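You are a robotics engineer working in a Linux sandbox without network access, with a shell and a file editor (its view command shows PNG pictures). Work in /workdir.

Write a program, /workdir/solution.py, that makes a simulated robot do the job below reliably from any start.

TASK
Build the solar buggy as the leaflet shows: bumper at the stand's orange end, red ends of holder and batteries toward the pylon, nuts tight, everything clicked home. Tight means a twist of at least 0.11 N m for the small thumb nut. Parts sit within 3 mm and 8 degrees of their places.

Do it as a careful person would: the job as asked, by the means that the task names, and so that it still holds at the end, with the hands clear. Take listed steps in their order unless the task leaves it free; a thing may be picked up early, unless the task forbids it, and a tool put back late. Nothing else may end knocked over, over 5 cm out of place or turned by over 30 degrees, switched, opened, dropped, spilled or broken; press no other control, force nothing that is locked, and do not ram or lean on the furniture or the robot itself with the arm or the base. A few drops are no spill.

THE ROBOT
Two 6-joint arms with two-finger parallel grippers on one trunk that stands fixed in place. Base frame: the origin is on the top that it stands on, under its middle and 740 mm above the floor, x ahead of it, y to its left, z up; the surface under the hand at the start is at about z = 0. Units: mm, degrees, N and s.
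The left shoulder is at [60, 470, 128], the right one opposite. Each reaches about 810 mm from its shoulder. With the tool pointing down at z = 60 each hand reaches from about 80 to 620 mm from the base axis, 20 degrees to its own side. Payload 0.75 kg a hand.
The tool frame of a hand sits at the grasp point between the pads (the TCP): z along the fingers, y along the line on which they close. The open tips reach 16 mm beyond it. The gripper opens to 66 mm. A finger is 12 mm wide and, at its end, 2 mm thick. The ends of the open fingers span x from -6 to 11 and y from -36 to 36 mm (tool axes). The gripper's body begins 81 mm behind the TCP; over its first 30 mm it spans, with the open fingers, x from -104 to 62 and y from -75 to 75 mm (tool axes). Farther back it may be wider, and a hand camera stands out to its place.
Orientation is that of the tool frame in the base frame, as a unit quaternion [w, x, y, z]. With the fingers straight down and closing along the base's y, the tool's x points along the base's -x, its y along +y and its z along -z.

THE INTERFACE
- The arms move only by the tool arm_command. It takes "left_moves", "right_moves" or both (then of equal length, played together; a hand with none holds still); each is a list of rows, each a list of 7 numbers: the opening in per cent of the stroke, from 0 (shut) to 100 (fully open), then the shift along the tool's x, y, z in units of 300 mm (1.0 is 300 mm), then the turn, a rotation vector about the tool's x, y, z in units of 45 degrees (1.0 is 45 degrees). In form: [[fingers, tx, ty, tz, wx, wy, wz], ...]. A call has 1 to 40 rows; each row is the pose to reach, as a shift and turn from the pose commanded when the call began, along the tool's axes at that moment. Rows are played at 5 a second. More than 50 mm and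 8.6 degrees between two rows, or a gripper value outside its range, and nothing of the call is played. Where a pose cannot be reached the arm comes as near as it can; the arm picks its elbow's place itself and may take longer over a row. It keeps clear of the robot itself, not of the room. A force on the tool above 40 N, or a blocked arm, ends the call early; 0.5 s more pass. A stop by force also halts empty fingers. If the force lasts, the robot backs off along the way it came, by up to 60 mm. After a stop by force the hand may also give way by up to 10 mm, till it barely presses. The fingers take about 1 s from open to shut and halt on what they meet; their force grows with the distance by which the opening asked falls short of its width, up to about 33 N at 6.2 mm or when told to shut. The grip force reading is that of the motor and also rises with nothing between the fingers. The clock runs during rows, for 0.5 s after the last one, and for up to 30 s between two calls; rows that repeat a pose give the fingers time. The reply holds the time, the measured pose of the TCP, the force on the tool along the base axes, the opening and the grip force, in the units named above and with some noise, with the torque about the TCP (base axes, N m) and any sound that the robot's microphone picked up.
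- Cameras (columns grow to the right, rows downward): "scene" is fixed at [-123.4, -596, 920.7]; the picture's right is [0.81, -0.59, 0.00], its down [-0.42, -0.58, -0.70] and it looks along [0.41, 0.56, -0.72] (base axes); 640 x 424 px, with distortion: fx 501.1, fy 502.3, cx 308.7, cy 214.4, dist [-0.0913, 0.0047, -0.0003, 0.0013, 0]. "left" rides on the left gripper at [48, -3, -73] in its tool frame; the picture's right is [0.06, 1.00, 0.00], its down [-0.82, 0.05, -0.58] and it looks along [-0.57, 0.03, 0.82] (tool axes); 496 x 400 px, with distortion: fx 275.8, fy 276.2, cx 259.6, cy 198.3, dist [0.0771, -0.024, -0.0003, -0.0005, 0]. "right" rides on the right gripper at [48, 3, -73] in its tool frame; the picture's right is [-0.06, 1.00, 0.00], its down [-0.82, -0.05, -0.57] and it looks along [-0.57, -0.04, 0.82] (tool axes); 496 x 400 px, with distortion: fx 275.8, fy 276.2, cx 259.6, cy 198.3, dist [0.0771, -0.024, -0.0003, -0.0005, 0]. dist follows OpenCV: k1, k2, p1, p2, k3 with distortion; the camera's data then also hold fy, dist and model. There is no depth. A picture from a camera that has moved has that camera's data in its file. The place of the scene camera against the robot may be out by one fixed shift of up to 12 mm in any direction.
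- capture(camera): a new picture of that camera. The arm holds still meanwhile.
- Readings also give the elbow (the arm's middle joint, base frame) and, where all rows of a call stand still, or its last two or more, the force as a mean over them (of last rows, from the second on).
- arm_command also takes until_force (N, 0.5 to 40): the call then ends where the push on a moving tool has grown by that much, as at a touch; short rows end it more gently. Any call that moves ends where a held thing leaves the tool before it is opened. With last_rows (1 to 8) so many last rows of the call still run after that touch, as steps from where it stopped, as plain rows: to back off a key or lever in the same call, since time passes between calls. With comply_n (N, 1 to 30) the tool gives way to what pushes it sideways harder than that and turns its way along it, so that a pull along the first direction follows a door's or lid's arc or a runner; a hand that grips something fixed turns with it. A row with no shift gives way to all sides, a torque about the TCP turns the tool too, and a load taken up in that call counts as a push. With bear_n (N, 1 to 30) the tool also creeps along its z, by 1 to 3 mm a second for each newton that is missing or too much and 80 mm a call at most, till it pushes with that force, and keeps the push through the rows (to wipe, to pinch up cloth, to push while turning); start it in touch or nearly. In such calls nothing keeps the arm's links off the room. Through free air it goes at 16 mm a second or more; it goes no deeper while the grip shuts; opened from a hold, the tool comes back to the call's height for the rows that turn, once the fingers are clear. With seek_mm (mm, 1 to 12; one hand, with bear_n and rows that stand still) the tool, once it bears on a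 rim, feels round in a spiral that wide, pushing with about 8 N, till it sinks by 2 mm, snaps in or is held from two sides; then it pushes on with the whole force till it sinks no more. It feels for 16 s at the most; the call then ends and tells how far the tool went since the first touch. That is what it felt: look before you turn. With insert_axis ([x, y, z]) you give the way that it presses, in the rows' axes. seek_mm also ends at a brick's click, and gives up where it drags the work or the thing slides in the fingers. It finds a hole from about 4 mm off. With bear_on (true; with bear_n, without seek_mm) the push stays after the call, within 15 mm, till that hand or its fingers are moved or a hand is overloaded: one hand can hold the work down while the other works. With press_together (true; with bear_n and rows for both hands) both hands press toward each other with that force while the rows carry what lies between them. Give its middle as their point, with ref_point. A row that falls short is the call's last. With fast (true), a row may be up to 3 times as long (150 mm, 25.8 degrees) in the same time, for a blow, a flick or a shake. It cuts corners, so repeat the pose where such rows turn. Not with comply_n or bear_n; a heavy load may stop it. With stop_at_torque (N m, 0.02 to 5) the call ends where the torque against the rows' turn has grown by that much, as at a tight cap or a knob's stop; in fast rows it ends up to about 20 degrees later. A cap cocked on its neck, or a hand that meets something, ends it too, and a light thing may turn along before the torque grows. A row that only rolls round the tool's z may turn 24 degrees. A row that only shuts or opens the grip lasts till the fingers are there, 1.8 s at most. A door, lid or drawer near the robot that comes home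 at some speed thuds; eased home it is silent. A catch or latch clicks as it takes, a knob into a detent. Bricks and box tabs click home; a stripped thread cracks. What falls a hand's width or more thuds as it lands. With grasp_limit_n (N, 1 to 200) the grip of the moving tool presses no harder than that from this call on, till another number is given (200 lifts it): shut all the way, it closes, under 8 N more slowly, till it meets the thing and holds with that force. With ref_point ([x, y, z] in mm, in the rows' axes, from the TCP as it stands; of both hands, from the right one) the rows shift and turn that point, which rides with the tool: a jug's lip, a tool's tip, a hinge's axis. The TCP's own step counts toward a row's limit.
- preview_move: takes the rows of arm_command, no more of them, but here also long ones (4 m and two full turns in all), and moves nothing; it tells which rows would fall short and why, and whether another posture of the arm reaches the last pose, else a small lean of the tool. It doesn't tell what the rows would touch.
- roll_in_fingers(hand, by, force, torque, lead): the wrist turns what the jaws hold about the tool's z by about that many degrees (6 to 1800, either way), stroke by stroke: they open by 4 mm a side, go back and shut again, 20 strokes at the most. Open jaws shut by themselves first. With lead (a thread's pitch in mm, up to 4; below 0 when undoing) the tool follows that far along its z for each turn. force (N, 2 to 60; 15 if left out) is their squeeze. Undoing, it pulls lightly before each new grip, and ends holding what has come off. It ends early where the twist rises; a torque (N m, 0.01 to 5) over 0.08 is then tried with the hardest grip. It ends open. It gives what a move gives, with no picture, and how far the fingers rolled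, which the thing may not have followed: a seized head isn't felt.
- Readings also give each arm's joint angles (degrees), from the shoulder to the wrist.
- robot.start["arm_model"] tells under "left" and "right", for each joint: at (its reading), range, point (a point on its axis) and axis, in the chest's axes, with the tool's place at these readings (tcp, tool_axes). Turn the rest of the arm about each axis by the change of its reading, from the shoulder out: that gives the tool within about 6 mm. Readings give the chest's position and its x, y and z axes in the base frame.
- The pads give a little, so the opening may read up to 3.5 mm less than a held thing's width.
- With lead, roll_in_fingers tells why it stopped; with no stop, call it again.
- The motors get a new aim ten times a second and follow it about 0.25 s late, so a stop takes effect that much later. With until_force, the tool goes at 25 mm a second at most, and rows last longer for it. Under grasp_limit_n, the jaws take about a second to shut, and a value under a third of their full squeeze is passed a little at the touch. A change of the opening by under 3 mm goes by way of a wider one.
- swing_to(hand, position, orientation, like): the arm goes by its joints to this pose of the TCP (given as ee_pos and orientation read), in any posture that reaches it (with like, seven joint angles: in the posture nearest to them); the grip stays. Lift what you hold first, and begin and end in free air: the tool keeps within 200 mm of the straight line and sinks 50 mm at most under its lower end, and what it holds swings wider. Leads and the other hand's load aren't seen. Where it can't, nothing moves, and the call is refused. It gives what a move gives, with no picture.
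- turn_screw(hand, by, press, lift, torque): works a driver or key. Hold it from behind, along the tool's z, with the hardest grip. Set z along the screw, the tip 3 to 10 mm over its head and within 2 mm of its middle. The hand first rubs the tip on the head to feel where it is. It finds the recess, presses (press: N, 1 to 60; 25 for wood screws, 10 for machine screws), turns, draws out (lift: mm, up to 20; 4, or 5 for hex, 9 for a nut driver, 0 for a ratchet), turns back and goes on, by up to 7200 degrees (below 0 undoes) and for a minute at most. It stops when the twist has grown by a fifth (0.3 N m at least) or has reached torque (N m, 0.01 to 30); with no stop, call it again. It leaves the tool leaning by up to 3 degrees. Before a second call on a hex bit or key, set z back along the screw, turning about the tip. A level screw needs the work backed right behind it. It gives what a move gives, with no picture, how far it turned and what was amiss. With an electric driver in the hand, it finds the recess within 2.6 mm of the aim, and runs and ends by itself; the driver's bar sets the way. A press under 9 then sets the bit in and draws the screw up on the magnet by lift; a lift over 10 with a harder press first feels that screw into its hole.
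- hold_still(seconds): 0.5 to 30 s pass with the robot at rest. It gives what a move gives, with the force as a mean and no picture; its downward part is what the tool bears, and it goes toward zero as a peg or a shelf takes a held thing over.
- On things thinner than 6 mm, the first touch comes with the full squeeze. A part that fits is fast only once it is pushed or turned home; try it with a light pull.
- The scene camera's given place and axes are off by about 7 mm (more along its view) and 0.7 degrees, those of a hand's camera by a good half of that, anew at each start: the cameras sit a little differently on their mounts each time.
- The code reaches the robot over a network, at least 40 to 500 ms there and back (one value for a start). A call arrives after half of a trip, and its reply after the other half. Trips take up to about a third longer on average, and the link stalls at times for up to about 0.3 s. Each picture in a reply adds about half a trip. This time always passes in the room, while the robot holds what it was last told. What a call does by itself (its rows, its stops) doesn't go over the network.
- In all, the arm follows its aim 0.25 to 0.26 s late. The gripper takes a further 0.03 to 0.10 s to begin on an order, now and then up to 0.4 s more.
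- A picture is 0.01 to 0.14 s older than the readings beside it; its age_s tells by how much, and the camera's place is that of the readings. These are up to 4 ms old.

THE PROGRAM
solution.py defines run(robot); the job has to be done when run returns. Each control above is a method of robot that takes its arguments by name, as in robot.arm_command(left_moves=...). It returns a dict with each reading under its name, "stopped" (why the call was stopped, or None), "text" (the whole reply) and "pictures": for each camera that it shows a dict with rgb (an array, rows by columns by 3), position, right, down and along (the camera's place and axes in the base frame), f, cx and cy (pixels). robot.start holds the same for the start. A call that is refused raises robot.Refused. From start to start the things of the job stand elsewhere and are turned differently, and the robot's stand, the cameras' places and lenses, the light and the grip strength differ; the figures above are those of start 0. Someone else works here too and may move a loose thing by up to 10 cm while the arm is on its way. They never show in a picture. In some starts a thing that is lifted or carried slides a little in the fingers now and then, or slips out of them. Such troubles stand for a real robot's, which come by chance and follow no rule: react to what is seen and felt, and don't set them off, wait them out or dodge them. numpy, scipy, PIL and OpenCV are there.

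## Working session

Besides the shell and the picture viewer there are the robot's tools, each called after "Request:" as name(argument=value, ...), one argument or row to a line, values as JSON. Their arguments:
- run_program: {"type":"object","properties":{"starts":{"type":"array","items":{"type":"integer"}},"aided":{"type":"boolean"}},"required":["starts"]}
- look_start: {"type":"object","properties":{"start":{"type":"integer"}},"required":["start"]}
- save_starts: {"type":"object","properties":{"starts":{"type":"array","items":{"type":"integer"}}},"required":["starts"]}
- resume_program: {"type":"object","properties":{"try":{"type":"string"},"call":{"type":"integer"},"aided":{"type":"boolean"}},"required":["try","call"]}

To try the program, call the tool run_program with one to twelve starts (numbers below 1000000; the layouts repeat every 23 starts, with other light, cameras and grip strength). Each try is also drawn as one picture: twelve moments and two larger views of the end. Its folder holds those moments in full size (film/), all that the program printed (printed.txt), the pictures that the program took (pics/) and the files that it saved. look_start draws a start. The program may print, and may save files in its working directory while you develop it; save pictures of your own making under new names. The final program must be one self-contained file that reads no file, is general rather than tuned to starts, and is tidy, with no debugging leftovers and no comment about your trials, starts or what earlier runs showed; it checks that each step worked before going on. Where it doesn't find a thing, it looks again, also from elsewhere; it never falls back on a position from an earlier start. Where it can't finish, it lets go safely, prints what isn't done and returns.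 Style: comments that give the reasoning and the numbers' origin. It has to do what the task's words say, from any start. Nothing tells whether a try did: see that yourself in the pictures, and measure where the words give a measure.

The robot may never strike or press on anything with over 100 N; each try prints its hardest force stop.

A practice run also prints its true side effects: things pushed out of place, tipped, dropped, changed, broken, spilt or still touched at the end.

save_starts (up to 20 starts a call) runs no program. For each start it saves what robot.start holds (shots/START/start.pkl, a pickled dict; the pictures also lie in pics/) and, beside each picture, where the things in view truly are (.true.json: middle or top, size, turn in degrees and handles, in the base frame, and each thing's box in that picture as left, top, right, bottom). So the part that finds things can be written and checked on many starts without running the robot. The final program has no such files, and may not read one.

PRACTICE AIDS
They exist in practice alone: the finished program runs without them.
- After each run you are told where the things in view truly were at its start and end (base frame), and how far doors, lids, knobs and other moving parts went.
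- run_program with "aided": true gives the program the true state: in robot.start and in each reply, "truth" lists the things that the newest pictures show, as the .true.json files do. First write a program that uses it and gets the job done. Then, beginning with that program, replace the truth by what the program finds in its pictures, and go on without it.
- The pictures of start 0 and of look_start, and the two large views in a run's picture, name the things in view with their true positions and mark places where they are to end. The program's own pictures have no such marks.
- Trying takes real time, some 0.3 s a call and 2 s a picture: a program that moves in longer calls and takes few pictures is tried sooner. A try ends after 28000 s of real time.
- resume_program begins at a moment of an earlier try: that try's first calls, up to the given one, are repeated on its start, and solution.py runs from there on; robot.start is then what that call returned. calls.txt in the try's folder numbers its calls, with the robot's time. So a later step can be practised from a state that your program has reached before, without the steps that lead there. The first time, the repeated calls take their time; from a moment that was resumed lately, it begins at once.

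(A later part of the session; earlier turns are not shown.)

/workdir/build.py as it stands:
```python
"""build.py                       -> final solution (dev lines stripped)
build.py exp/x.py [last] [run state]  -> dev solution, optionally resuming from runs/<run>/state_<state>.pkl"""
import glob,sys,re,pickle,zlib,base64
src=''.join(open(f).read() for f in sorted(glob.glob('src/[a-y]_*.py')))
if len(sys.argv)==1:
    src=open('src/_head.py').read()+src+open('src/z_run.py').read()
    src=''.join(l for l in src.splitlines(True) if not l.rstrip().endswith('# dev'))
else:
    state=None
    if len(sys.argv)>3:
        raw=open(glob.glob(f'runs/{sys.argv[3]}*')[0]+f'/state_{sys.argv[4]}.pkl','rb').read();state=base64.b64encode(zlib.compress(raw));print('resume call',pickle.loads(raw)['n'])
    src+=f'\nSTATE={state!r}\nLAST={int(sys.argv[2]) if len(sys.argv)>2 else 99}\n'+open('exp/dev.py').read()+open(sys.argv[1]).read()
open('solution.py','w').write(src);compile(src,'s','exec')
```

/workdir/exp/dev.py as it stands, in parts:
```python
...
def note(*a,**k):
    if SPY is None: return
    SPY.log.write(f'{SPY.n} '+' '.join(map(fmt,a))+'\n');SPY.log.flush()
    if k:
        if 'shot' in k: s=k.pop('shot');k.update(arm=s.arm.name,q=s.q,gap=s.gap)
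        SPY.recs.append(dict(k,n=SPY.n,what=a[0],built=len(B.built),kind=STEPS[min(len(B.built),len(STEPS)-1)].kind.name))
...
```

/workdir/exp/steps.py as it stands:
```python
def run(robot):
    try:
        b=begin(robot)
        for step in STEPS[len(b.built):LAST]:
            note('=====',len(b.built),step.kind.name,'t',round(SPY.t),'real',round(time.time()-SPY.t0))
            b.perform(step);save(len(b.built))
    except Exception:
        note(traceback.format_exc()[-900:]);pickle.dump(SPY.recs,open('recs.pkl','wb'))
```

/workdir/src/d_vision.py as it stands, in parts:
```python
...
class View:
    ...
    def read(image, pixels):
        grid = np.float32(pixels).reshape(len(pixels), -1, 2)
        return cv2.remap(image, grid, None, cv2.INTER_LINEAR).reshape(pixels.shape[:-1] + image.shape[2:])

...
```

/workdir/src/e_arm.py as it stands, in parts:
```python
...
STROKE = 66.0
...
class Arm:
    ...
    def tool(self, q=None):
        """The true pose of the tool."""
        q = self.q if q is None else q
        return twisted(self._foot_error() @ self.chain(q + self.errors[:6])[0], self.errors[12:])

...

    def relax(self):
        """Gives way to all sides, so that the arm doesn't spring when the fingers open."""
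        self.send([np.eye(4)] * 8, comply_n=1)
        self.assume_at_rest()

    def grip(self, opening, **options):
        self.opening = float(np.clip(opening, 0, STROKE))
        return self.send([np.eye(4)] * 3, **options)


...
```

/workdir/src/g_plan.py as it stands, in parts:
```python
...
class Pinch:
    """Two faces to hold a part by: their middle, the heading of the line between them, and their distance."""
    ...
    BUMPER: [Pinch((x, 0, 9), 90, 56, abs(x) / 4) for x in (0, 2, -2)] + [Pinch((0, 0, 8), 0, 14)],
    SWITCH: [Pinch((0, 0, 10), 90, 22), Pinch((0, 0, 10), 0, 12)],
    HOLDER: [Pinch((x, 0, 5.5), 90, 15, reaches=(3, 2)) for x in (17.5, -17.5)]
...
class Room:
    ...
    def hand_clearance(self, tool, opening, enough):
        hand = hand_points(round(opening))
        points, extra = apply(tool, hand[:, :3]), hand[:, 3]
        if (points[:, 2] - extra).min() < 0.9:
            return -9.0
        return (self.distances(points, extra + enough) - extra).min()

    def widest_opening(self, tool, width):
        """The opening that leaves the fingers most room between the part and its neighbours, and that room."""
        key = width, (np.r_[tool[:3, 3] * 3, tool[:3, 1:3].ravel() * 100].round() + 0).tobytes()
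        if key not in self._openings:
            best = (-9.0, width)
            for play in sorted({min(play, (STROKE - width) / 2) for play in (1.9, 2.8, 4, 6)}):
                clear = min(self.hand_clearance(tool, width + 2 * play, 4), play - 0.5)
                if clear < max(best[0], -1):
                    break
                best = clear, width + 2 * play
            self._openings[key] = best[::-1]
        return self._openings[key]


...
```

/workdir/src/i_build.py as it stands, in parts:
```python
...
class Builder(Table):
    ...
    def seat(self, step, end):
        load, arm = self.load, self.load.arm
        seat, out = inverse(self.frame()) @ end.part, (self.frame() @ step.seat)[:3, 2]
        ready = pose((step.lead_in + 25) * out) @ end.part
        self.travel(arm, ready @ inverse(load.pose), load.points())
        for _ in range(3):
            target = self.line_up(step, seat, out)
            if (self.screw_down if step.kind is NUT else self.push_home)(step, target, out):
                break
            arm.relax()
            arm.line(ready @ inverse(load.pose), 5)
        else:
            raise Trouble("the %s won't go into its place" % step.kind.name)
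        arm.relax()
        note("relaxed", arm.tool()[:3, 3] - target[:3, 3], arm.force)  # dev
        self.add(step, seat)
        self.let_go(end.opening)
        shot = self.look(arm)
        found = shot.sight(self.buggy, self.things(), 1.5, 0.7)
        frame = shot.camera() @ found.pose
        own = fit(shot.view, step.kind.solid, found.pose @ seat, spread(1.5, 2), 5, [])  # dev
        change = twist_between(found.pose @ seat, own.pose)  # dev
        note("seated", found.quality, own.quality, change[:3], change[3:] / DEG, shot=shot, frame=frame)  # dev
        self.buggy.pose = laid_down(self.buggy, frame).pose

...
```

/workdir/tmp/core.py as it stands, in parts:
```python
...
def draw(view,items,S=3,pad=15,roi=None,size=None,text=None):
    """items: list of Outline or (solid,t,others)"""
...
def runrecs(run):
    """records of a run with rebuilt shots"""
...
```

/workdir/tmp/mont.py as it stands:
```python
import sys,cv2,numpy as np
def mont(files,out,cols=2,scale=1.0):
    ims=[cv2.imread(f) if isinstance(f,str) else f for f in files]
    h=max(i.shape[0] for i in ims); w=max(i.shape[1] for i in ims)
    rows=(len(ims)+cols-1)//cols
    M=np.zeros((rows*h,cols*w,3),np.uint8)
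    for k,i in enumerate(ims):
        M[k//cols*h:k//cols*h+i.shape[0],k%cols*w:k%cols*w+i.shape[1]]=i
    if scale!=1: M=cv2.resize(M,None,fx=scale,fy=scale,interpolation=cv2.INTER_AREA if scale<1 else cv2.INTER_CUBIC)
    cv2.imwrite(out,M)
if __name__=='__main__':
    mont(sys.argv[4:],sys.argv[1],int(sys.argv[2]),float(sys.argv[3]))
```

View /workdir/tmp/m.png

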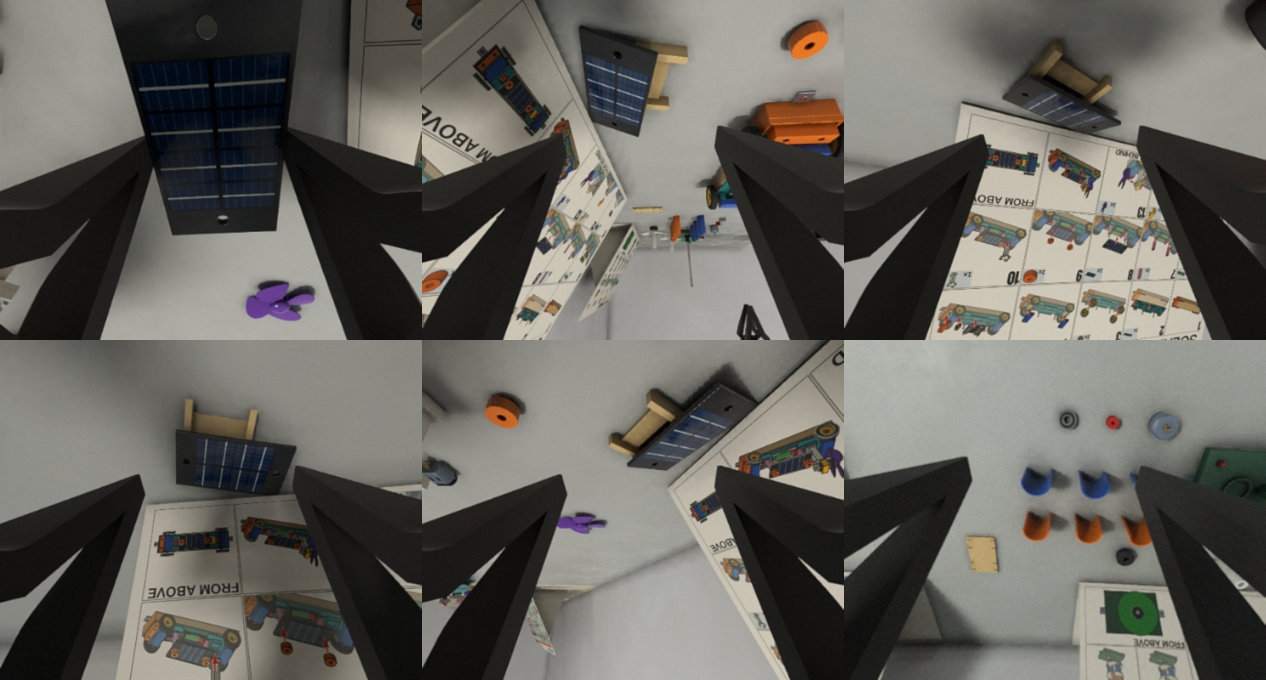

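```bash
cd /workdir; python3 - <<'E'
s=open('src/g_plan.py').read()
old=s[s.index("            best = (-9.0, width)\n"):s.index("            self._openings[key] = best[::-1]")]
new='''            best, clear = (-9.0, width), self.hand_clearance(tool, width, 4)
            for play in sorted({min(play, (STROKE - width) / 2) for play in (1.9, 2.8, 4, 6)}) if clear > 0 else ():
                clear = min(clear, self.hand_clearance(tool, width + 2 * play, 4))
                if clear < best[0]:
                    break
                best = min(clear, play - 0.5), width + 2 * play
'''
s=s.replace(old,new)
s=s.replace("SWITCH: [Pinch((0, 0, 10), 90, 22), Pinch((0, 0, 10), 0, 12)],","SWITCH: [Pinch((0, 0, 11), 90, 22, reaches=(2.5,)), Pinch((0, 0, 11), 0, 12, reaches=(2.5,))],")
open('src/g_plan.py','w').write(s)
s=open('src/e_arm.py').read()
a=s.index("    def relax(self):");b=s.index("    def grip(self")
s=s[:a]+s[b:]
open('src/e_arm.py','w').write(s)
s=open('src/i_build.py').read()
s=s.replace("            arm.relax()\n","").replace("        arm.relax()\n","").replace('''        note("relaxed", arm.tool()[:3, 3] - target[:3, 3], arm.force)  # dev\n''',"")
open('src/i_build.py','w').write(s)
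E
export OMP_NUM_THREADS=1 OPENBLAS_NUM_THREADS=1; python3 build.py exp/steps.py 19; cd tmp; python3 dry.py 3 2>&1 | tail -3 | cut -c1-220; python3 x6.py 3 6 8 16
```

```text
525 opened [0. 0. 0.] 33.00
527 seated 0.80 0.80 [0. 0. 0.] [0. 0. 0.]
 390 1029
6 25 [ 284. -107.]  cha:r3 axl:r2 axl:r4 kee:l11>r1 kee:l1 bum:r22 swi:r4 hol:l12>r2 bat:r8 bat:l18>r8 spa:r1 spa:r2 pan:r1 nut:r2 nut:r13>r1 pyl:r1 mot:r6 cli:r3 pro:r15>l3
3 26 [338. -64.]  cha:r3 axl:r3 axl:l4 kee:l11>r1 kee:l1 bum:l26>r15 swi:r2 hol:l13 bat:l18>r8 bat:l19>r8 spa:r2 spa:r3 pan:r1 nut:r1 nut:r2 pyl:r3 mot:r9 cli:r11 pro:r12>l3
16 24 [293. -61.]  cha:r3 axl:r10 axl:l7 kee:r8 kee:l1 bum:l26>r15 swi:r12>r1 hol:l5 bat:r8 bat:l18>r8 spa:r2 spa:r1 pan:r1 nut:r1 nut:r2 pyl:r2 mot:r6 cli:r5 pro:r13>l3
8 28 [ 291. -112.]  cha:r3 axl:r2 axl:l4 kee:r1 kee:l2 bum:r24 swi:r21>r2 hol:l12>r2 bat:l18>r8 bat:l18>r8 spa:r1 spa:r3 pan:r1 nut:r1 nut:r2 pyl:r2 mot:r5 cli:r3 pro:r13>l3
```

Request:
run_program(
  starts=[3,6,8,16,18,19],
)

```text
start 3: the program ran to its end; ended at 1967 s after 795 calls; force stops 0; side effects: none; picture: runs/019_start3/film.png
truly, at the start (base frame, mm): buggy chassis middle [206.0, -108.0, 28.0], turned -90.0 degrees; wheel axle middle [427.0, -36.0, 22.0], turned -95.0 degrees; wheel axle middle [188.0, 209.0, 22.0], turned -65.0 degrees; panel spacer middle [192.0, -283.0, 18.0], turned 176.0 degrees; panel spacer middle [368.0, -469.0, 18.0], turned 171.0 degrees; roof panel middle [486.0, -224.0, 14.0], turned -86.0 degrees; buggy motor middle [358.0, -355.0, 8.0], turned 172.0 degrees; axle keeper middle [226.0, 112.0, 5.0], turned -92.0 degrees; axle keeper middle [546.0, 316.0, 5.0], turned -119.0 degrees; bumper middle [319.0, 216.0, 7.0], turned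 -127.0 degrees; twin cell holder middle [614.0, 224.0, 9.0], turned -168.0 degrees; solar battery middle [406.0, 145.0, 7.0], turned 32.0 degrees; solar battery middle [474.0, 81.0, 7.0], turned 77.0 degrees; switch block middle [264.0, -258.0, 9.0], turned -92.0 degrees; small thumb nut middle [360.0, -227.0, 7.0], turned -74.0 degrees; small thumb nut middle [312.0, -271.0, 7.0], turned -54.0 degrees
truly, at the end (base frame, mm): buggy chassis middle [335.0, -60.0, 48.0], turned -90.0 degrees; wheel axle middle [336.0, -146.0, 31.0], turned -90.0 degrees; wheel axle middle [336.0, 36.0, 31.0], turned 90.0 degrees; panel spacer middle [335.0, -16.0, 42.0], turned 46.0 degrees; roof panel middle [336.0, -58.0, 62.0], turned 90.0 degrees; buggy motor middle [358.0, -355.0, 8.0], turned 172.0 degrees; axle keeper middle [335.0, -146.0, 43.0], turned -90.0 degrees; axle keeper middle [335.0, 36.0, 43.0], turned 90.0 degrees; bumper middle [335.0, -168.0, 31.0], turned -89.0 degrees; twin cell holder middle [335.0, -58.0, 33.0], turned -91.0 degrees; solar battery middle [320.0, -58.0, 34.0], turned -91.0 degrees; small thumb nut middle [335.0, -100.0, 70.0], turned 62.0 degrees; small thumb nut middle [335.0, -16.0, 75.0], turned -166.0 degrees; motor pylon middle [409.0, -177.0, 34.0], turned 141.0 degrees; saddle clip middle [530.0, -319.0, 10.0], turned 139.0 degrees; pusher propeller middle [434.0, -352.0, 7.0], turned -102.0 degrees
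the pylon isn't where it was; trying again
the pylon isn't where it was; trying again
the pylon isn't where it was; trying again
the pylon isn't where it was; trying again
the pylon isn't where it was; trying again
the pylon isn't where it was; trying again
the pylon isn't where it was; trying again
the pylon isn't where it was; trying again

start 6: the program ran to its end; ended at 1202 s after 552 calls; force stops 0; side effects: none; picture: runs/019_start6/film.png
truly, at the start (base frame, mm): buggy chassis middle [427.0, -81.0, 28.0], turned -92.0 degrees; wheel axle middle [104.0, -146.0, 22.0], turned -61.0 degrees; wheel axle middle [151.0, -10.0, 22.0], turned -85.0 degrees; panel spacer middle [224.0, -144.0, 18.0], turned 165.0 degrees; panel spacer middle [501.0, -400.0, 18.0], turned 87.0 degrees; roof panel middle [435.0, -288.0, 14.0], turned -90.0 degrees; buggy motor middle [272.0, -340.0, 8.0], turned 153.0 degrees; axle keeper middle [433.0, 307.0, 5.0], turned -143.0 degrees; axle keeper middle [346.0, 87.0, 5.0], turned -151.0 degrees; bumper middle [221.0, 128.0, 7.0], turned 22.0 degrees; twin cell holder middle [431.0, 95.0, 9.0], turned -118.0 degrees; solar battery middle [359.0, -53.0, 7.0], turned -116.0 degrees; solar battery middle [273.0, 89.0, 7.0], turned -119.0 degrees; switch block middle [149.0, -282.0, 9.0], turned -111.0 degrees; small thumb nut middle [194.0, -267.0, 7.0], turned -128.0 degrees; small thumb nut middle [196.0, -319.0, 7.0], turned 165.0 degrees
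truly, at the end (base frame, mm): buggy chassis middle [285.0, -110.0, 48.0], turned -90.0 degrees; wheel axle middle [284.0, -14.0, 31.0], turned 90.0 degrees; wheel axle middle [284.0, -196.0, 31.0], turned -90.0 degrees; panel spacer middle [285.0, -66.0, 42.0], turned -78.0 degrees; panel spacer middle [284.0, -149.0, 42.0], turned -80.0 degrees; roof panel middle [150.0, 58.0, 2.0], turned 119.0 degrees; buggy motor middle [272.0, -340.0, 8.0], turned 153.0 degrees; axle keeper middle [285.0, -196.0, 43.0], turned -90.0 degrees; axle keeper middle [285.0, -14.0, 43.0], turned 90.0 degrees; bumper middle [285.0, -218.0, 31.0], turned 91.0 degrees; twin cell holder middle [285.0, -108.0, 33.0], turned -90.0 degrees; solar battery middle [299.0, -108.0, 35.0], turned -89.0 degrees; solar battery middle [270.0, -108.0, 34.0], turned -90.0 degrees; switch block middle [285.0, -171.0, 33.0], turned -90.0 degrees; small thumb nut middle [194.0, -267.0, 7.0], turned -128.0 degrees; small thumb nut middle [196.0, -319.0, 7.0], turned 165.0 degrees
stopped in row 8 (left hand): the held thing left the tool; the commanded pose is now the measured one; trying again
the panel won't go into its place; trying again
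the panel isn't where it was; trying again

start 8: the program ran to its end; ended at 2499 s after 1003 calls; force stops 0; side effects: none; picture: runs/019_start8/film.png
truly, at the start (base frame, mm): buggy chassis middle [438.0, -101.0, 28.0], turned -95.0 degrees; wheel axle middle [180.0, -164.0, 22.0], turned 49.0 degrees; wheel axle middle [233.0, 47.0, 22.0], turned -27.0 degrees; panel spacer middle [332.0, -150.0, 18.0], turned 46.0 degrees; panel spacer middle [235.0, -301.0, 18.0], turned 177.0 degrees; roof panel middle [443.0, -295.0, 14.0], turned -96.0 degrees; buggy motor middle [367.0, -293.0, 8.0], turned 151.0 degrees; axle keeper middle [113.0, 111.0, 5.0], turned 5.0 degrees; axle keeper middle [78.0, -92.0, 5.0], turned 137.0 degrees; bumper middle [239.0, 145.0, 7.0], turned -157.0 degrees; twin cell holder middle [367.0, 98.0, 9.0], turned -96.0 degrees; solar battery middle [420.0, 260.0, 7.0], turned -7.0 degrees; solar battery middle [529.0, 210.0, 7.0], turned -152.0 degrees; switch block middle [210.0, -437.0, 9.0], turned -131.0 degrees; small thumb nut middle [283.0, -295.0, 7.0], turned -146.0 degrees; small thumb nut middle [300.0, -463.0, 7.0], turned -172.0 degrees
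truly, at the end (base frame, mm): buggy chassis middle [285.0, -110.0, 48.0], turned -90.0 degrees; wheel axle middle [286.0, -196.0, 31.0], turned -90.0 degrees; wheel axle middle [285.0, -14.0, 31.0], turned -90.0 degrees; panel spacer middle [285.0, -66.0, 42.0], turned 45.0 degrees; roof panel middle [286.0, -107.0, 62.0], turned 90.0 degrees; buggy motor middle [367.0, -293.0, 8.0], turned 151.0 degrees; axle keeper middle [285.0, -14.0, 43.0], turned -90.0 degrees; axle keeper middle [286.0, -196.0, 43.0], turned 90.0 degrees; bumper middle [286.0, -218.0, 31.0], turned -90.0 degrees; twin cell holder middle [285.0, -108.0, 33.0], turned -90.0 degrees; solar battery middle [270.0, -108.0, 34.0], turned -90.0 degrees; small thumb nut middle [286.0, -150.0, 70.0], turned 165.0 degrees; small thumb nut middle [285.0, -66.0, 74.0], turned 104.0 degrees; motor pylon middle [267.0, -350.0, 34.0], turned 170.0 degrees; saddle clip middle [394.0, -489.0, 10.0], turned 22.0 degrees; pusher propeller middle [526.0, -406.0, 7.0], turned -179.0 degrees
the panel isn't where it was; trying again
the panel isn't where it was; trying again
the panel isn't where it was; trying again
the pylon isn't where it was; trying again
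the pylon isn't where it was; trying again
the pylon isn't where it was; trying again
the pylon isn't where it was; trying again
the pylon isn't where it was; trying again
the pylon isn't where it was; trying again
the pylon isn't where it was; trying again
the pylon isn't where it was; trying again

start 16: the program ran to its end; ended at 1199 s after 533 calls; force stops 0; side effects: none; picture: runs/019_start16/film.png
truly, at the start (base frame, mm): buggy chassis middle [420.0, -56.0, 28.0], turned -97.0 degrees; wheel axle middle [559.0, 309.0, 22.0], turned -152.0 degrees; wheel axle middle [107.0, 171.0, 22.0], turned 156.0 degrees; panel spacer middle [81.0, -138.0, 18.0], turned 93.0 degrees; panel spacer middle [176.0, -67.0, 18.0], turned 121.0 degrees; roof panel middle [435.0, -238.0, 14.0], turned -90.0 degrees; buggy motor middle [225.0, -200.0, 8.0], turned -140.0 degrees; axle keeper middle [255.0, 117.0, 5.0], turned 71.0 degrees; axle keeper middle [335.0, 103.0, 5.0], turned -8.0 degrees; bumper middle [235.0, 238.0, 7.0], turned -142.0 degrees; twin cell holder middle [426.0, 130.0, 9.0], turned 7.0 degrees; solar battery middle [430.0, 322.0, 7.0], turned 163.0 degrees; solar battery middle [212.0, 4.0, 7.0], turned -128.0 degrees; switch block middle [347.0, -162.0, 9.0], turned 90.0 degrees; small thumb nut middle [197.0, -251.0, 7.0], turned 58.0 degrees; motor pylon middle [332.0, -258.0, 34.0], turned 147.0 degrees
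truly, at the end (base frame, mm): buggy chassis middle [284.0, -60.0, 48.0], turned -90.0 degrees; wheel axle middle [284.0, 35.0, 31.0], turned 90.0 degrees; wheel axle middle [285.0, -147.0, 31.0], turned 90.0 degrees; panel spacer middle [285.0, -16.0, 42.0], turned -50.0 degrees; panel spacer middle [284.0, -100.0, 42.0], turned -17.0 degrees; roof panel middle [142.0, -60.0, 2.0], turned -31.0 degrees; buggy motor middle [225.0, -200.0, 8.0], turned -140.0 degrees; axle keeper middle [284.0, 36.0, 43.0], turned -90.0 degrees; axle keeper middle [284.0, -146.0, 43.0], turned -90.0 degrees; bumper middle [284.0, -168.0, 31.0], turned -90.0 degrees; twin cell holder middle [284.0, -58.0, 33.0], turned -91.0 degrees; solar battery middle [269.0, -58.0, 34.0], turned -90.0 degrees; solar battery middle [300.0, -59.0, 34.0], turned -90.0 degrees; switch block middle [284.0, -121.0, 33.0], turned 90.0 degrees; motor pylon middle [332.0, -258.0, 34.0], turned 147.0 degrees; saddle clip middle [155.0, -171.0, 10.0], turned -17.0 degrees
the panel won't go into its place; trying again
the panel isn't where it was; trying again

start 18: the program ran to its end; ended at 1205 s after 538 calls; force stops 0; side effects: none; picture: runs/019_start18/film.png
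truly, at the start (base frame, mm): buggy chassis middle [453.0, -56.0, 28.0], turned -98.0 degrees; wheel axle middle [211.0, 199.0, 22.0], turned -85.0 degrees; wheel axle middle [222.0, 49.0, 22.0], turned 158.0 degrees; panel spacer middle [163.0, -235.0, 18.0], turned -65.0 degrees; panel spacer middle [559.0, -314.0, 18.0], turned -79.0 degrees; roof panel middle [476.0, -276.0, 14.0], turned -90.0 degrees; buggy motor middle [404.0, -317.0, 8.0], turned -162.0 degrees; axle keeper middle [321.0, 113.0, 5.0], turned -77.0 degrees; axle keeper middle [402.0, 128.0, 5.0], turned -141.0 degrees; bumper middle [287.0, 278.0, 7.0], turned -11.0 degrees; twin cell holder middle [505.0, 155.0, 9.0], turned -87.0 degrees; solar battery middle [618.0, 205.0, 7.0], turned -136.0 degrees; solar battery middle [416.0, 260.0, 7.0], turned -92.0 degrees; switch block middle [270.0, -323.0, 9.0], turned -5.0 degrees; small thumb nut middle [358.0, -265.0, 7.0], turned 88.0 degrees; small thumb nut middle [299.0, -399.0, 7.0], turned -38.0 degrees
truly, at the end (base frame, mm): buggy chassis middle [335.0, -59.0, 48.0], turned -90.0 degrees; wheel axle middle [336.0, 37.0, 31.0], turned 90.0 degrees; wheel axle middle [336.0, -145.0, 31.0], turned 90.0 degrees; panel spacer middle [335.0, -99.0, 42.0], turned 158.0 degrees; panel spacer middle [335.0, -16.0, 42.0], turned -30.0 degrees; roof panel middle [335.0, -57.0, 62.0], turned 90.0 degrees; buggy motor middle [404.0, -317.0, 8.0], turned -162.0 degrees; axle keeper middle [335.0, -145.0, 43.0], turned -90.0 degrees; axle keeper middle [335.0, 37.0, 43.0], turned 90.0 degrees; bumper middle [335.0, -167.0, 31.0], turned -90.0 degrees; twin cell holder middle [335.0, -57.0, 33.0], turned -89.0 degrees; solar battery middle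 [320.0, -58.0, 34.0], turned -90.0 degrees; small thumb nut middle [358.0, -265.0, 7.0], turned 88.0 degrees; small thumb nut middle [299.0, -399.0, 7.0], turned -38.0 degrees; motor pylon middle [297.0, -269.0, 34.0], turned 126.0 degrees; saddle clip middle [203.0, -76.0, 10.0], turned 41.0 degrees
stopped in row 5 (right hand): the held thing left the tool; the commanded pose is now the measured one; trying again

start 19: the program ran to its end; ended at 465 s after 217 calls; force stops 0; side effects: none; picture: runs/019_start19/film.png
truly, at the start (base frame, mm): buggy chassis middle [455.0, 40.0, 28.0], turned -90.0 degrees; wheel axle middle [209.0, 14.0, 22.0], turned 171.0 degrees; wheel axle middle [260.0, 281.0, 22.0], turned 121.0 degrees; panel spacer middle [392.0, 89.0, 18.0], turned 138.0 degrees; panel spacer middle [311.0, -273.0, 18.0], turned 56.0 degrees; roof panel middle [483.0, -144.0, 14.0], turned -88.0 degrees; buggy motor middle [442.0, -239.0, 8.0], turned 153.0 degrees; axle keeper middle [391.0, 280.0, 5.0], turned 12.0 degrees; axle keeper middle [214.0, 115.0, 5.0], turned 76.0 degrees; bumper middle [267.0, 390.0, 7.0], turned 147.0 degrees; twin cell holder middle [482.0, 211.0, 9.0], turned -106.0 degrees; solar battery middle [409.0, 199.0, 7.0], turned -174.0 degrees; solar battery middle [519.0, 417.0, 7.0], turned 17.0 degrees; switch block middle [384.0, -195.0, 9.0], turned 57.0 degrees; small thumb nut middle [221.0, -91.0, 7.0], turned -60.0 degrees; small thumb nut middle [150.0, -270.0, 7.0], turned 125.0 degrees
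truly, at the end (base frame, mm): buggy chassis middle [335.0, 40.0, 48.0], turned -90.0 degrees; wheel axle middle [336.0, -46.0, 31.0], turned -90.0 degrees; wheel axle middle [334.0, 136.0, 31.0], turned 90.0 degrees; panel spacer middle [392.0, 89.0, 18.0], turned 138.0 degrees; panel spacer middle [311.0, -273.0, 18.0], turned 56.0 degrees; roof panel middle [483.0, -144.0, 14.0], turned -88.0 degrees; buggy motor middle [442.0, -239.0, 8.0], turned 153.0 degrees; axle keeper middle [335.0, 136.0, 43.0], turned 91.0 degrees; axle keeper middle [335.0, -46.0, 43.0], turned 90.0 degrees; bumper middle [212.0, 36.0, 7.0], turned 120.0 degrees; twin cell holder middle [482.0, 211.0, 9.0], turned -106.0 degrees; solar battery middle [409.0, 199.0, 7.0], turned -174.0 degrees; solar battery middle [519.0, 417.0, 7.0], turned 17.0 degrees; switch block middle [384.0, -195.0, 9.0], turned 57.0 degrees; small thumb nut middle [221.0, -91.0, 7.0], turned -60.0 degrees; small thumb nut middle [150.0, -270.0, 7.0], turned 125.0 degrees
the bumper isn't where it was; trying again
```

```bash
cd /workdir; cat > tmp/lg.sh <<'E'
#!/bin/bash
# lg.sh RUN_start FROMSTEP [TOSTEP] [extra filter]
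awk -v a="$2" -v b="${3:-99}" '/=====/{k=$3} k>=a&&k<=b' /workdir/runs/$1/log.txt | grep -v -E "travel|steady|opened|at grasp| base |${4:-zzzz}" | sed 's/stopped in row//;s/; the commanded.*//;s/np.float64//g;s/  */ /g' | cut -c1-${W:-130}
E
chmod +x tmp/lg.sh; tmp/lg.sh 019_start3 12 15 | head -70; grep -A14 "roll_in" runs/019_start3/raw.txt | grep -v -E "^(left|chest|right_(or|j|el|ft))" | head -40 | cut -c1-250
```

```text
475 ===== 12 panel t 1046 real 826
475 plan panel right True 1.11 [ 488.97 -228.06] 66.00 66.00 [0. 0.] [-3.6 0. 12.7]
479 hover 0.72 0.53 318 [-0.27 -0.05 0.6 ]
481 hover 0.77 0.51 443 [ 0.17 -0.04 0.79]
485 shut 55.00 56 [ 1.99 -0.01 -0.26]
487 in hand [0.77 0.77 0.77 0.25 0.3 ] 408 [ 0.27 -0.04 0.04] [-0.12 0.13 0.18]
498 off [-0.35 -2.02 18.31] [-0.17 0.47 -0.31]
505 off [-1.24 0.41 18.09] [-0.13 -0.13 0.07]
511 off [ 0.12 -0.26 18.55] [0.23 0.28 0.26]
512 in [-0.7 1.14 15.91] [ 0.1 0.6 13.8] 55.00 
513 ! 8 (right hand): it sank and bears again, or is held from two sides
513 seek 8 (right hand): it sank and bears again, or is held from two sides
513 sought [-0.05 -0.46 2.65] [-1.5 -2.1 0.2] 55.00 
514 down [ 0.35 -0.41 2.49] [-4.2 -7.2 7. ] 55.00 
515 pressed [ 0.8 -0.27 2.41] [-2.8 -5.3 14.4] 55.00 
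516 pressed [ 1.57 -0.22 2.39] [-3.1 -6.7 22.1] 55.00 
525 off [ 0.16 -0.59 18.37] [-0.26 0.08 0.03]
532 off [ 0.5 0.54 18.87] [ 0.03 -0.01 -0.13]
535 SLID [0.78] 426 [0.09 0.03 4.5 ] [0.18 0.2 0.27]
535 off [-0.11 -0.15 12.71] [0.08 0.1 0.28]
536 in [-0.32 0.39 8.35] [-0.5 -0.6 2.5] 55.00 
537 down [-0.23 0.43 2.05] [ 0.4 -1.5 12.3] 55.00 
538 pressed [0.17 0.53 2.12] [ 0.6 -3.9 13.4] 55.00 
539 pressed [ 0.89 1.73 -0.68] [-2.3 -6.4 21.9] 55.00 
542 seated 0.66 0.76 [0.12 0.2 0.55] [-3.46 0.97 0.12]
542 ===== 13 nut t 1199 real 942
542 plan nut right True 1.06 [ 362.57 -231.54] 32.60 32.60 [0. 0.] [ 0. 0. 20.]
546 hover 0.88 0.85 40 [ 0.5 0.53 -0.19]
548 hover 0.89 0.85 40 [-0.18 -0.01 0.08]
556 shut 19.90 20.60 [ 0.92 0.16 -0.24]
558 in hand [0.9 0.9 0.9 0.9 0.9] 35 [-0.03 -0.05 0.15] [ 0.1 -0.24 0.01]
564 off [-0.34 0.66 16.07] [-0.04 0.3 -0.17]
571 off [-1.16 -0.37 11.24] [-0.33 -0.07 0.02]
578 off [ 0.13 0.47 14.06] [-0.07 -0.11 0.03]
579 on post [-1.29 -1.15 7.69] [2. 2.1 2.1]
580 borne [-1.12 -1.15 3.11] [-1.9 -2.8 0.9]
582 rolled [ 0.63 -0.72 7.98] [2.4 2.1 0.4] 51.90 ['chest axes: [[1.0, 0.0, 0.0], [0.0, 1.0, 0.0], [0.0, 0.0, 1.0]]', 'fingers rol
584 rolled [-1.7 -1.5 2.29] [-1.4 0.3 -0.4] 51.90 ['chest axes: [[1.0, 0.0, 0.0], [0.0, 1.0, 0.0], [0.0, 0.0, 1.0]]', 'fingers rol
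586 rolled [-1.52 0.19 3.95] [-2.3 -3.3 -1.9] 32.00 ['chest axes: [[1.0, 0.0, 0.0], [0.0, 1.0, 0.0], [0.0, 0.0, 1.0]]', 'fingers r
587 ! the twist at the wrist rose to the torque asked for
588 rolled [ 0.01 -0.66 4.87] [2.3 2.2 2.2] 32.00 ['fingers rolled: 223.0', 'strokes: 4', 'stopped: the twist at the wrist rose to
591 seated 0.70 0.91 [0.36 0.1 0.7 ] [0.83 0.15 0.03]
591 ===== 14 nut t 1508 real 1191
591 plan nut right True 1.95 [ 314.6 -275.63] 32.60 32.60 [0. 0.] [ 0. 0. 20.]
593 hover 0.86 0.83 40 [ 0.32 0.59 -0.14]
595 hover 0.86 0.84 40 [-0.15 0.14 0.21]
601 shut 19.50 20.60 [-0.93 0.85 0.38]
603 in hand [0.89 0.9 0.9 0.9 0.9 ] 36 [-0.07 0. 0.17] [0.28 0.4 0. ]
614 off [ 0.07 -0.62 14.85] [-0.15 -0.1 0.38]
616 off [ 0. 0.31 14.34] [-0.07 0.09 0.08]
617 on post [-1.59 1.67 10.67] [1.1 2.1 7.7]
618 borne [-1.39 1.76 10.64] [1.5 2. 6.8]
619 ! the grip shut on nothing
620 rolled [ 2.34 0.22 14.22] [0. 0.9 0.8] 0.00 ['fingers rolled: 302.0', 'strokes: 4', 'stopped: the grip shut on nothing']
623 seated 0.68 0.87 [0.27 0.59 2.13] [ 0.09 0.57 -0.01]
623 ===== 15 pylon t 1620 real 1264
623 plan pylon right True 2.63 [ 411.48 -180.91] 40 40 [10. 10.] [-2.33 0. 69.52]
625 hover 0.67 0.13 166 [ 0.25 -0.05 0.79]
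625 TROUBLE the pylon isn't where it was [ 404.47 -175.81 119.53]
634 search pylon [((0.48), [412.0, -180.0, 34.0], 0)]
634 plan pylon right True 2.63 [ 411.81 -180. ] 40 40 [10. 10.] [-2.33 0. 69.52]
636 hover 0.68 0.14 171 [-0.16 -0.64 0.92]
636 TROUBLE the pylon isn't where it was [ 406.38 -174.48 122.96]
645 search pylon [((0.47), [412.0, -181.0, 33.0], 0)]
645 plan pylon right True 2.63 [ 411.74 -180.5 ] 40 40 [10. 10.] [-2.33 0. 69.52]
647 hover 0.63 0.11 169 [ 0.52 -0.24 0.64]
647 TROUBLE the pylon isn't where it was [ 406.24 -176.43 122.43]
656 search pylon [((0.48), [412.0, -180.0, 33.0], 0)]
656 plan pylon right True 2.63 [ 412. -180.28] 40 40 [10. 10.] [-2.33 0. 69.52]
658 hover 0.71 0.14 170 [-0.08 -0.44 0.8 ]
#581 roll_in_fingers {'hand': 'right', 'by': 720, 'force': 15, 'torque': 0.14, 'lead': 1.5} []
time_s: 1354.4
right_ee_pos: [335.0, -102.4, 94.5]
right_force: [2.4, 2.1, 0.4]
right_mean force: [1.65, 2.07, 1.13]
--
#583 roll_in_fingers {'hand': 'right', 'by': 720, 'force': 15, 'torque': 0.14, 'lead': 1.5} []
time_s: 1420.7
right_ee_pos: [332.8, -102.9, 88.8]
right_force: [-1.4, 0.3, -0.4]
right_mean force: [0.19, 0.59, -0.12]
--
#585 roll_in_fingers {'hand': 'right', 'by': 720, 'force': 15, 'torque': 0.14, 'lead': 1.5} []
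time_s: 1470.2
right_ee_pos: [332.9, -101.3, 90.4]
right_force: [-2.3, -3.3, -1.9]
right_mean force: [-3.21, -3.5, -1.41]
--
#587 roll_in_fingers {'hand': 'right', 'by': 720, 'force': 15, 'torque': 0.14, 'lead': 1.5} []
time_s: 1504.3
right_ee_pos: [334.5, -102.5, 91.3]
right_force: [2.3, 2.2, 2.2]
right_mean force: [1.82, 2.18, 1.19]
--
#619 roll_in_fingers {'hand': 'right', 'by': 720, 'force': 15, 'torque': 0.14, 'lead': 1.5} []
time_s: 1615.2
right_ee_pos: [335.8, -20.0, 99.2]
right_force: [0.0, 0.9, 0.8]
right_mean force: [0.28, 0.76, 0.37]
```

```bash
cd /workdir; for s in 3 8; do grep -E "^#.*roll_in|fingers rolled|strokes|^stopped: the|right_ft_torque|finger_gap" runs/019_start$s/raw.txt | grep -A6 roll_in | grep -v -E "left_|^--" | cut -c1-100 | tr '\n' ' ' | sed 's/#/\n#/g;s/roll_in_fingers {[^}]*}//g'; echo; done; W=100 tmp/lg.sh 019_start8 13 14 "hover|in hand"; for s in 6 8 16 18; do W=100 tmp/lg.sh 019_start$s 12 12 "hover|off|search|plan|shut|in hand|seek" | head -16; done
```

```text
#581  [] right_ft_torque: [0.02, -0.02, -0.01] right_finger_gap: 51.9 fingers rolled: 720.0 strokes: 9 
#583  [] right_ft_torque: [0.16, -0.05, 0.02] right_finger_gap: 51.9 fingers rolled: 640.0 strokes: 6 
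#585  [] right_ft_torque: [0.1, -0.12, 0.05] right_finger_gap: 32.0 fingers rolled: 720.0 strokes: 5 
#587  [] right_ft_torque: [-0.1, 0.11, -0.03] right_finger_gap: 32.0 fingers rolled: 223.0 strokes: 4 stopped: the twist at the wrist rose to the torque asked for 
#619  [] right_ft_torque: [0.11, -0.05, -0.03] right_finger_gap: 0.0 fingers rolled: 302.0 strokes: 4 stopped: the grip shut on nothing 

#560  [] right_ft_torque: [-0.01, 0.05, 0.01] right_finger_gap: 65.6 fingers rolled: 220.0 strokes: 4 
#562  [] right_ft_torque: [0.12, -0.02, -0.02] right_finger_gap: 31.9 fingers rolled: 720.0 strokes: 5 
#564  [] right_ft_torque: [-0.06, 0.04, -0.01] right_finger_gap: 31.9 fingers rolled: 720.0 strokes: 5 
#566  [] right_ft_torque: [-0.02, -0.02, 0.01] right_finger_gap: 31.6 fingers rolled: 547.0 strokes: 5 stopped: the twist at the wrist rose to the torque asked for 
#595  [] right_ft_torque: [-0.12, 0.07, 0.06] right_finger_gap: 65.9 fingers rolled: 630.0 strokes: 4 
#597  [] right_ft_torque: [0.15, -0.08, 0.0] right_finger_gap: 0.0 fingers rolled: 0.0 strokes: 0 stopped: the grip shut on nothing 
541 ===== 13 nut t 1227 real 940
541 plan nut right True 1.37 [ 287.98 -297.77] 32.60 32.60 [0. 0.] [ 0. 0. 20.]
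549 shut 19.70 20.60 [0.5 1.27 1.66]
557 off [-0.08 -0.29 16.71] [-0.33 -0.26 0.01]
558 on post [-0.12 -0.48 9.43] [-0.9 -2.2 0.9]
559 borne [ 0.48 -0.13 4.75] [-1.5 -4.2 5.3]
561 rolled [ 1.62 -1.56 3.67] [ 2.4 2.6 -0.2] 65.60 ['chest axes: [[1.0, 0.0, 0.0], [0.0, 1.0, 0.0],
563 rolled [ 0.81 -1.38 1.36] [0.5 0.4 0.3] 31.90 ['chest axes: [[1.0, 0.0, 0.0], [0.0, 1.0, 0.0], [
565 rolled [-0.02 0.76 3.09] [-2.5 -1.4 -0.1] 31.90 ['chest axes: [[1.0, 0.0, 0.0], [0.0, 1.0, 0.0],
566 ! the twist at the wrist rose to the torque asked for
567 rolled [0.5 0.19 3.07] [0.6 0.3 0.2] 31.60 ['fingers rolled: 547.0', 'strokes: 5', 'stopped: the
570 seated 0.63 0.89 [-0.07 -0.81 0.44] [-0.1 -1.16 0.06]
570 ===== 14 nut t 1478 real 1152
570 plan nut right True 2.02 [ 304.98 -466.41] 32.60 32.60 [0. 0.] [ 0. 0. 20.]
578 shut 19.40 20.60 [-0.69 1.22 -0.2 ]
586 off [ 0. -0.65 14.84] [-0.09 0.28 -0.17]
592 off [ 0. 0.46 14.8 ] [-0.14 -0.1 0.06]
593 on post [-0.29 0.32 9.03] [1.9 2.3 3.4]
594 borne [-0.36 -0.18 4.38] [-1.4 -2.3 0.9]
596 rolled [ 1.2 -0.46 10.17] [-0.7 -0.4 0.6] 65.90 ['chest axes: [[1.0, 0.0, 0.0], [0.0, 1.0, 0.0],
597 ! the grip shut on nothing
598 rolled [ 2.01 0.09 12.7 ] [ 0.3 -0.6 -0.2] 0.00 ['fingers rolled: 0.0', 'strokes: 0', 'stopped: 
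601 seated 0.74 0.85 [ 0.12 -0.13 2.22] [0.35 1.57 0. ]
480 ===== 12 panel t 1047 real 828
500 in [ 0.27 -0.35 10.45] [0.7 0.3 2.6] 54.70 
501 down [ 0.49 -0.05 2.91] [-0.4 -0.4 10.9] 54.70 
502 pressed [ 0.75 -0.11 2.85] [ 0.4 1.2 15.2] 54.70 
503 pressed [ 1.2 -0.26 2.61] [-1.9 -5.5 24.8] 54.70 
513 in [0.04 0.4 9.41] [ 1.3 -0.2 2.5] 54.70 
514 down [0.42 0.97 2.83] [ 0.6 -0.7 14.7] 54.70 
515 pressed [0.63 1.05 2.81] [ 0.4 -2.1 12.3] 54.70 
516 pressed [1.06 0.96 2.65] [-2.9 -6.1 23.8] 54.70 
523 in [-0.04 0.29 10.21] [2.1 0.6 3.1] 54.70 
524 down [-0.15 0.89 2.74] [ 1. 0.1 12. ] 54.70 
525 pressed [-0.02 0.95 2.69] [ 0.6 -1.2 16.2] 54.70 
526 pressed [0.64 0.69 2.62] [-2.6 -5.6 23.5] 54.70 
527 TROUBLE the panel won't go into its place [ 282.93 -100.96 92.32]
534 put down [ 0.61 -0.17 0.43]
540 TROUBLE the panel isn't where it was [151.5 59.51 39.03]
443 ===== 12 panel t 1010 real 799
445 TROUBLE the panel isn't where it was [ 449.08 -301.29 79.18]
460 TROUBLE the panel isn't where it was [ 448.06 -302.03 78.57]
475 TROUBLE the panel isn't where it was [ 448.83 -301.1 81.04]
509 in [-0.73 0.33 10.65] [1.1 0.4 2.4] 54.80 
510 down [-0.74 0.17 2.53] [ 1.4 -0.1 12.8] 54.80 
511 pressed [-0.53 0.16 2.42] [ 1. -0.9 14.4] 54.80 
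512 pressed [-0.04 0.12 2.34] [-1.2 -5.6 23.6] 54.80 
523 in [-0.9 0.26 9.82] [0.5 0.2 2.3] 54.80 
524 down [-0.64 1.28 2.9 ] [ 0.5 -0.7 13.2] 54.80 
525 pressed [-0.54 1.23 2.91] [ 1.5 -0.4 16. ] 54.80 
526 pressed [0.02 1.02 2.77] [-1.7 -5.5 24.8] 54.80 
537 in [-0.37 0.61 9.79] [1.6 0.6 2. ] 54.80 
538 down [-1.06 0.78 0.83] [1.8 0.3 7. ] 54.80 
541 seated 0.70 0.70 [ 0.04 -0.02 0.1 ] [-0.2 -0.09 0.12]
439 ===== 12 panel t 983 real 767
473 in [-0.35 0.51 9.12] [1.1 1.8 2.8] 54.70 
474 down [-0.34 0.62 2.94] [ 0.5 -1. 14.2] 54.70 
475 pressed [-0.08 0.57 2.92] [ 0.7 -1.3 16. ] 54.70 
476 pressed [0.39 0.6 2.84] [-1.3 -6.1 24.2] 54.70 
489 in [0.13 0.03 8.65] [1. 1.7 2.8] 54.70 
490 down [0.42 0.92 2.88] [ 1.7 1.8 12.6] 54.70 
491 pressed [0.66 1.24 2.85] [ 1.8 1.7 15.4] 54.70 
492 pressed [1.03 1.07 2.66] [-1.4 -3.8 23.6] 54.70 
505 in [ 0.28 -0.03 6.36] [0.5 2.2 1.3] 54.70 
506 down [0.65 1.1 2.39] [ 1.4 1.2 13.9] 54.70 
507 pressed [0.79 1.07 2.44] [ 1.1 -0.2 14.1] 54.70 
508 pressed [1.18 1.01 2.1 ] [-0.5 -3.1 24.4] 54.70 
509 TROUBLE the panel won't go into its place [290.7 -56.8 92.83]
516 put down [-1.11 0.5 0.47]
522 TROUBLE the panel isn't where it was [153.57 -61. 39.77]
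463 ===== 12 panel t 1066 real 806
480 SLID [0.74] 568 [ 0.13 -0.03 6.82] [ 0.22 -0.93 0.01]
483 ! 5 (right hand): the held thing left the tool
483 TROUBLE 5 (right hand): the held thing left the tool
538 Traceback (most recent call last):
 File "solution.py", line 2075, in run
 b.perform(step);save(len(b.built))
 ~~~~~~~~~^^^^^^
 File "solution.py", line 2005, in perform
 ~~~~~~~~~~~^^^^^^^^^^^^^^^^^^^^^^^^^^^
 raise Lost("the %s is nowhere to be seen" % kind.name)
<run_path>.Lost: the panel is nowhere to be seen
```

```bash
cd /workdir/tmp; python3 - <<'E'
from core import *
b,R=runrecs('019_start3');ims=[]
for n in (564,578,582,584,588,591,616,620,623):
    s=[r for r in R if r['n']==n][0]['shot']
    ims.append(draw(s.view,[],roi=(160,70,360,270),size=330,text=str(n)))
mont(ims,'m.png',5)
E
```

```text
(no output)
```

View /workdir/tmp/m.png

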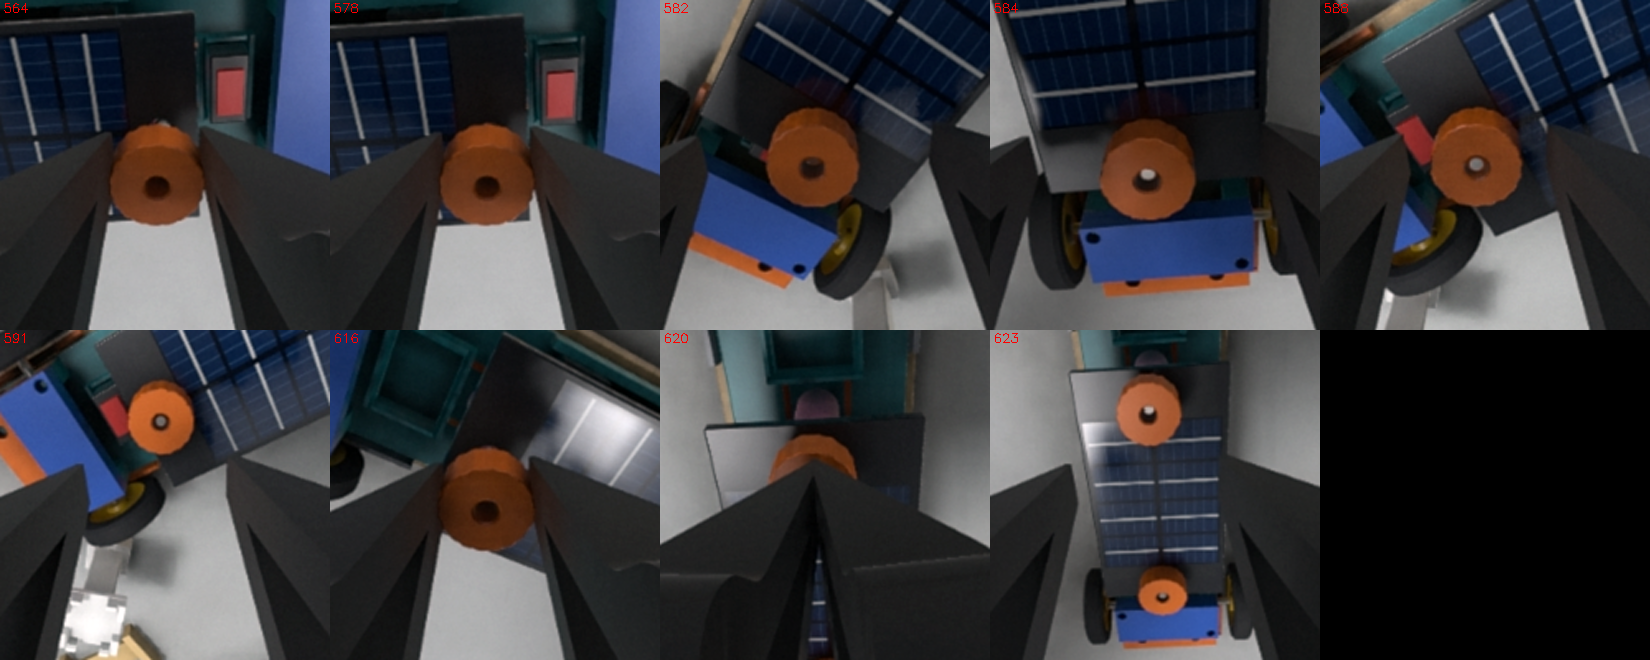

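```bash
cd /workdir; W=150 tmp/lg.sh 019_start19 5 5 | grep -v "^ " | head -20; for s in 3 6 8 16 18 19; do echo "-- $s"; grep -E "SLID|left the tool;|=====" runs/019_start$s/log.txt | grep -v TROUBLE | awk '/=====/{k=$4;next}{ $1="";print k,$0}' | cut -c1-90; done; cd tmp;  python3 - <<'E'
import cv2,glob
from mont import mont
f=sorted(glob.glob('../runs/019_start18/pics/*.png'))[-26:-23]+sorted(glob.glob('../runs/019_start19/pics/*.png'))[-5:-2]
mont([cv2.resize(cv2.imread(x),None,fx=.8,fy=.8) for x in f],'m.png',3)
E
```

```text
186 ===== 5 bumper t 390 real 328
186 plan bumper left False 26.81 [276.41 391.59] 66.00 66.00 [0. 0.] [-3.6 0. 19. ]
188 hover 0.91 0.87 90 [ 1.36 -0.66 0.35]
190 hover 0.90 0.88 89 [0.32 0.07 0.5 ]
195 shut 55.40 56 [ 0.07 -0.08 -0.21]
197 in hand [0.81 0.82 0.83 0.82 0.82] 91 [-0.28 0.01 0.32] [-0.31 -0.42 -0.19]
201 put down [-0.02 -0.59 1.48]
203 plan bumper right True 14.43 [129.46 59.67] 66.00 59.80 [20. 20.] [-10.17 0. 20.92]
206 hover 0.01 0.00 62 [ 0.11 -1.44 -0.68]
206 TROUBLE the bumper isn't where it was [143.22 32.37 71.12]
217 search bumper [((0.77), [224.0, 35.0, 7.0], 1)]
217 Traceback (most recent call last):
<run_path>.Lost: no way to bring the bumper to its place

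-- 3
keeper  SLID [0.86] 77 [0.34 0.04 2.26] [-0.14 0.86 0.04]
bumper  SLID [0.82 0.82 0.51 0.65] 80 [-0.08 0. 3.26] [0.2 0.44 0.02]
battery  SLID [0.8] 63 [0.18 0.12 0.99] [ 0. -0.12 0.15]
panel  SLID [0.78] 426 [0.09 0.03 4.5 ] [0.18 0.2 0.27]
-- 6
keeper  SLID [0.89] 74 [ 0.25 -0.07 2.64] [ 0. -0.41 -0.32]
holder  ! stopped in row 8 (left hand): the held thing left the tool; the commanded pose i
-- 8
-- 16
-- 18
bumper  SLID [0.8 0.8 0.81 0.8 ] 90 [-0.36 0.06 1.93] [ 0.09 -0.83 -0.09]
panel  SLID [0.74] 568 [ 0.13 -0.03 6.82] [ 0.22 -0.93 0.01]
panel  ! stopped in row 5 (right hand): the held thing left the tool; the commanded pose i
-- 19
```

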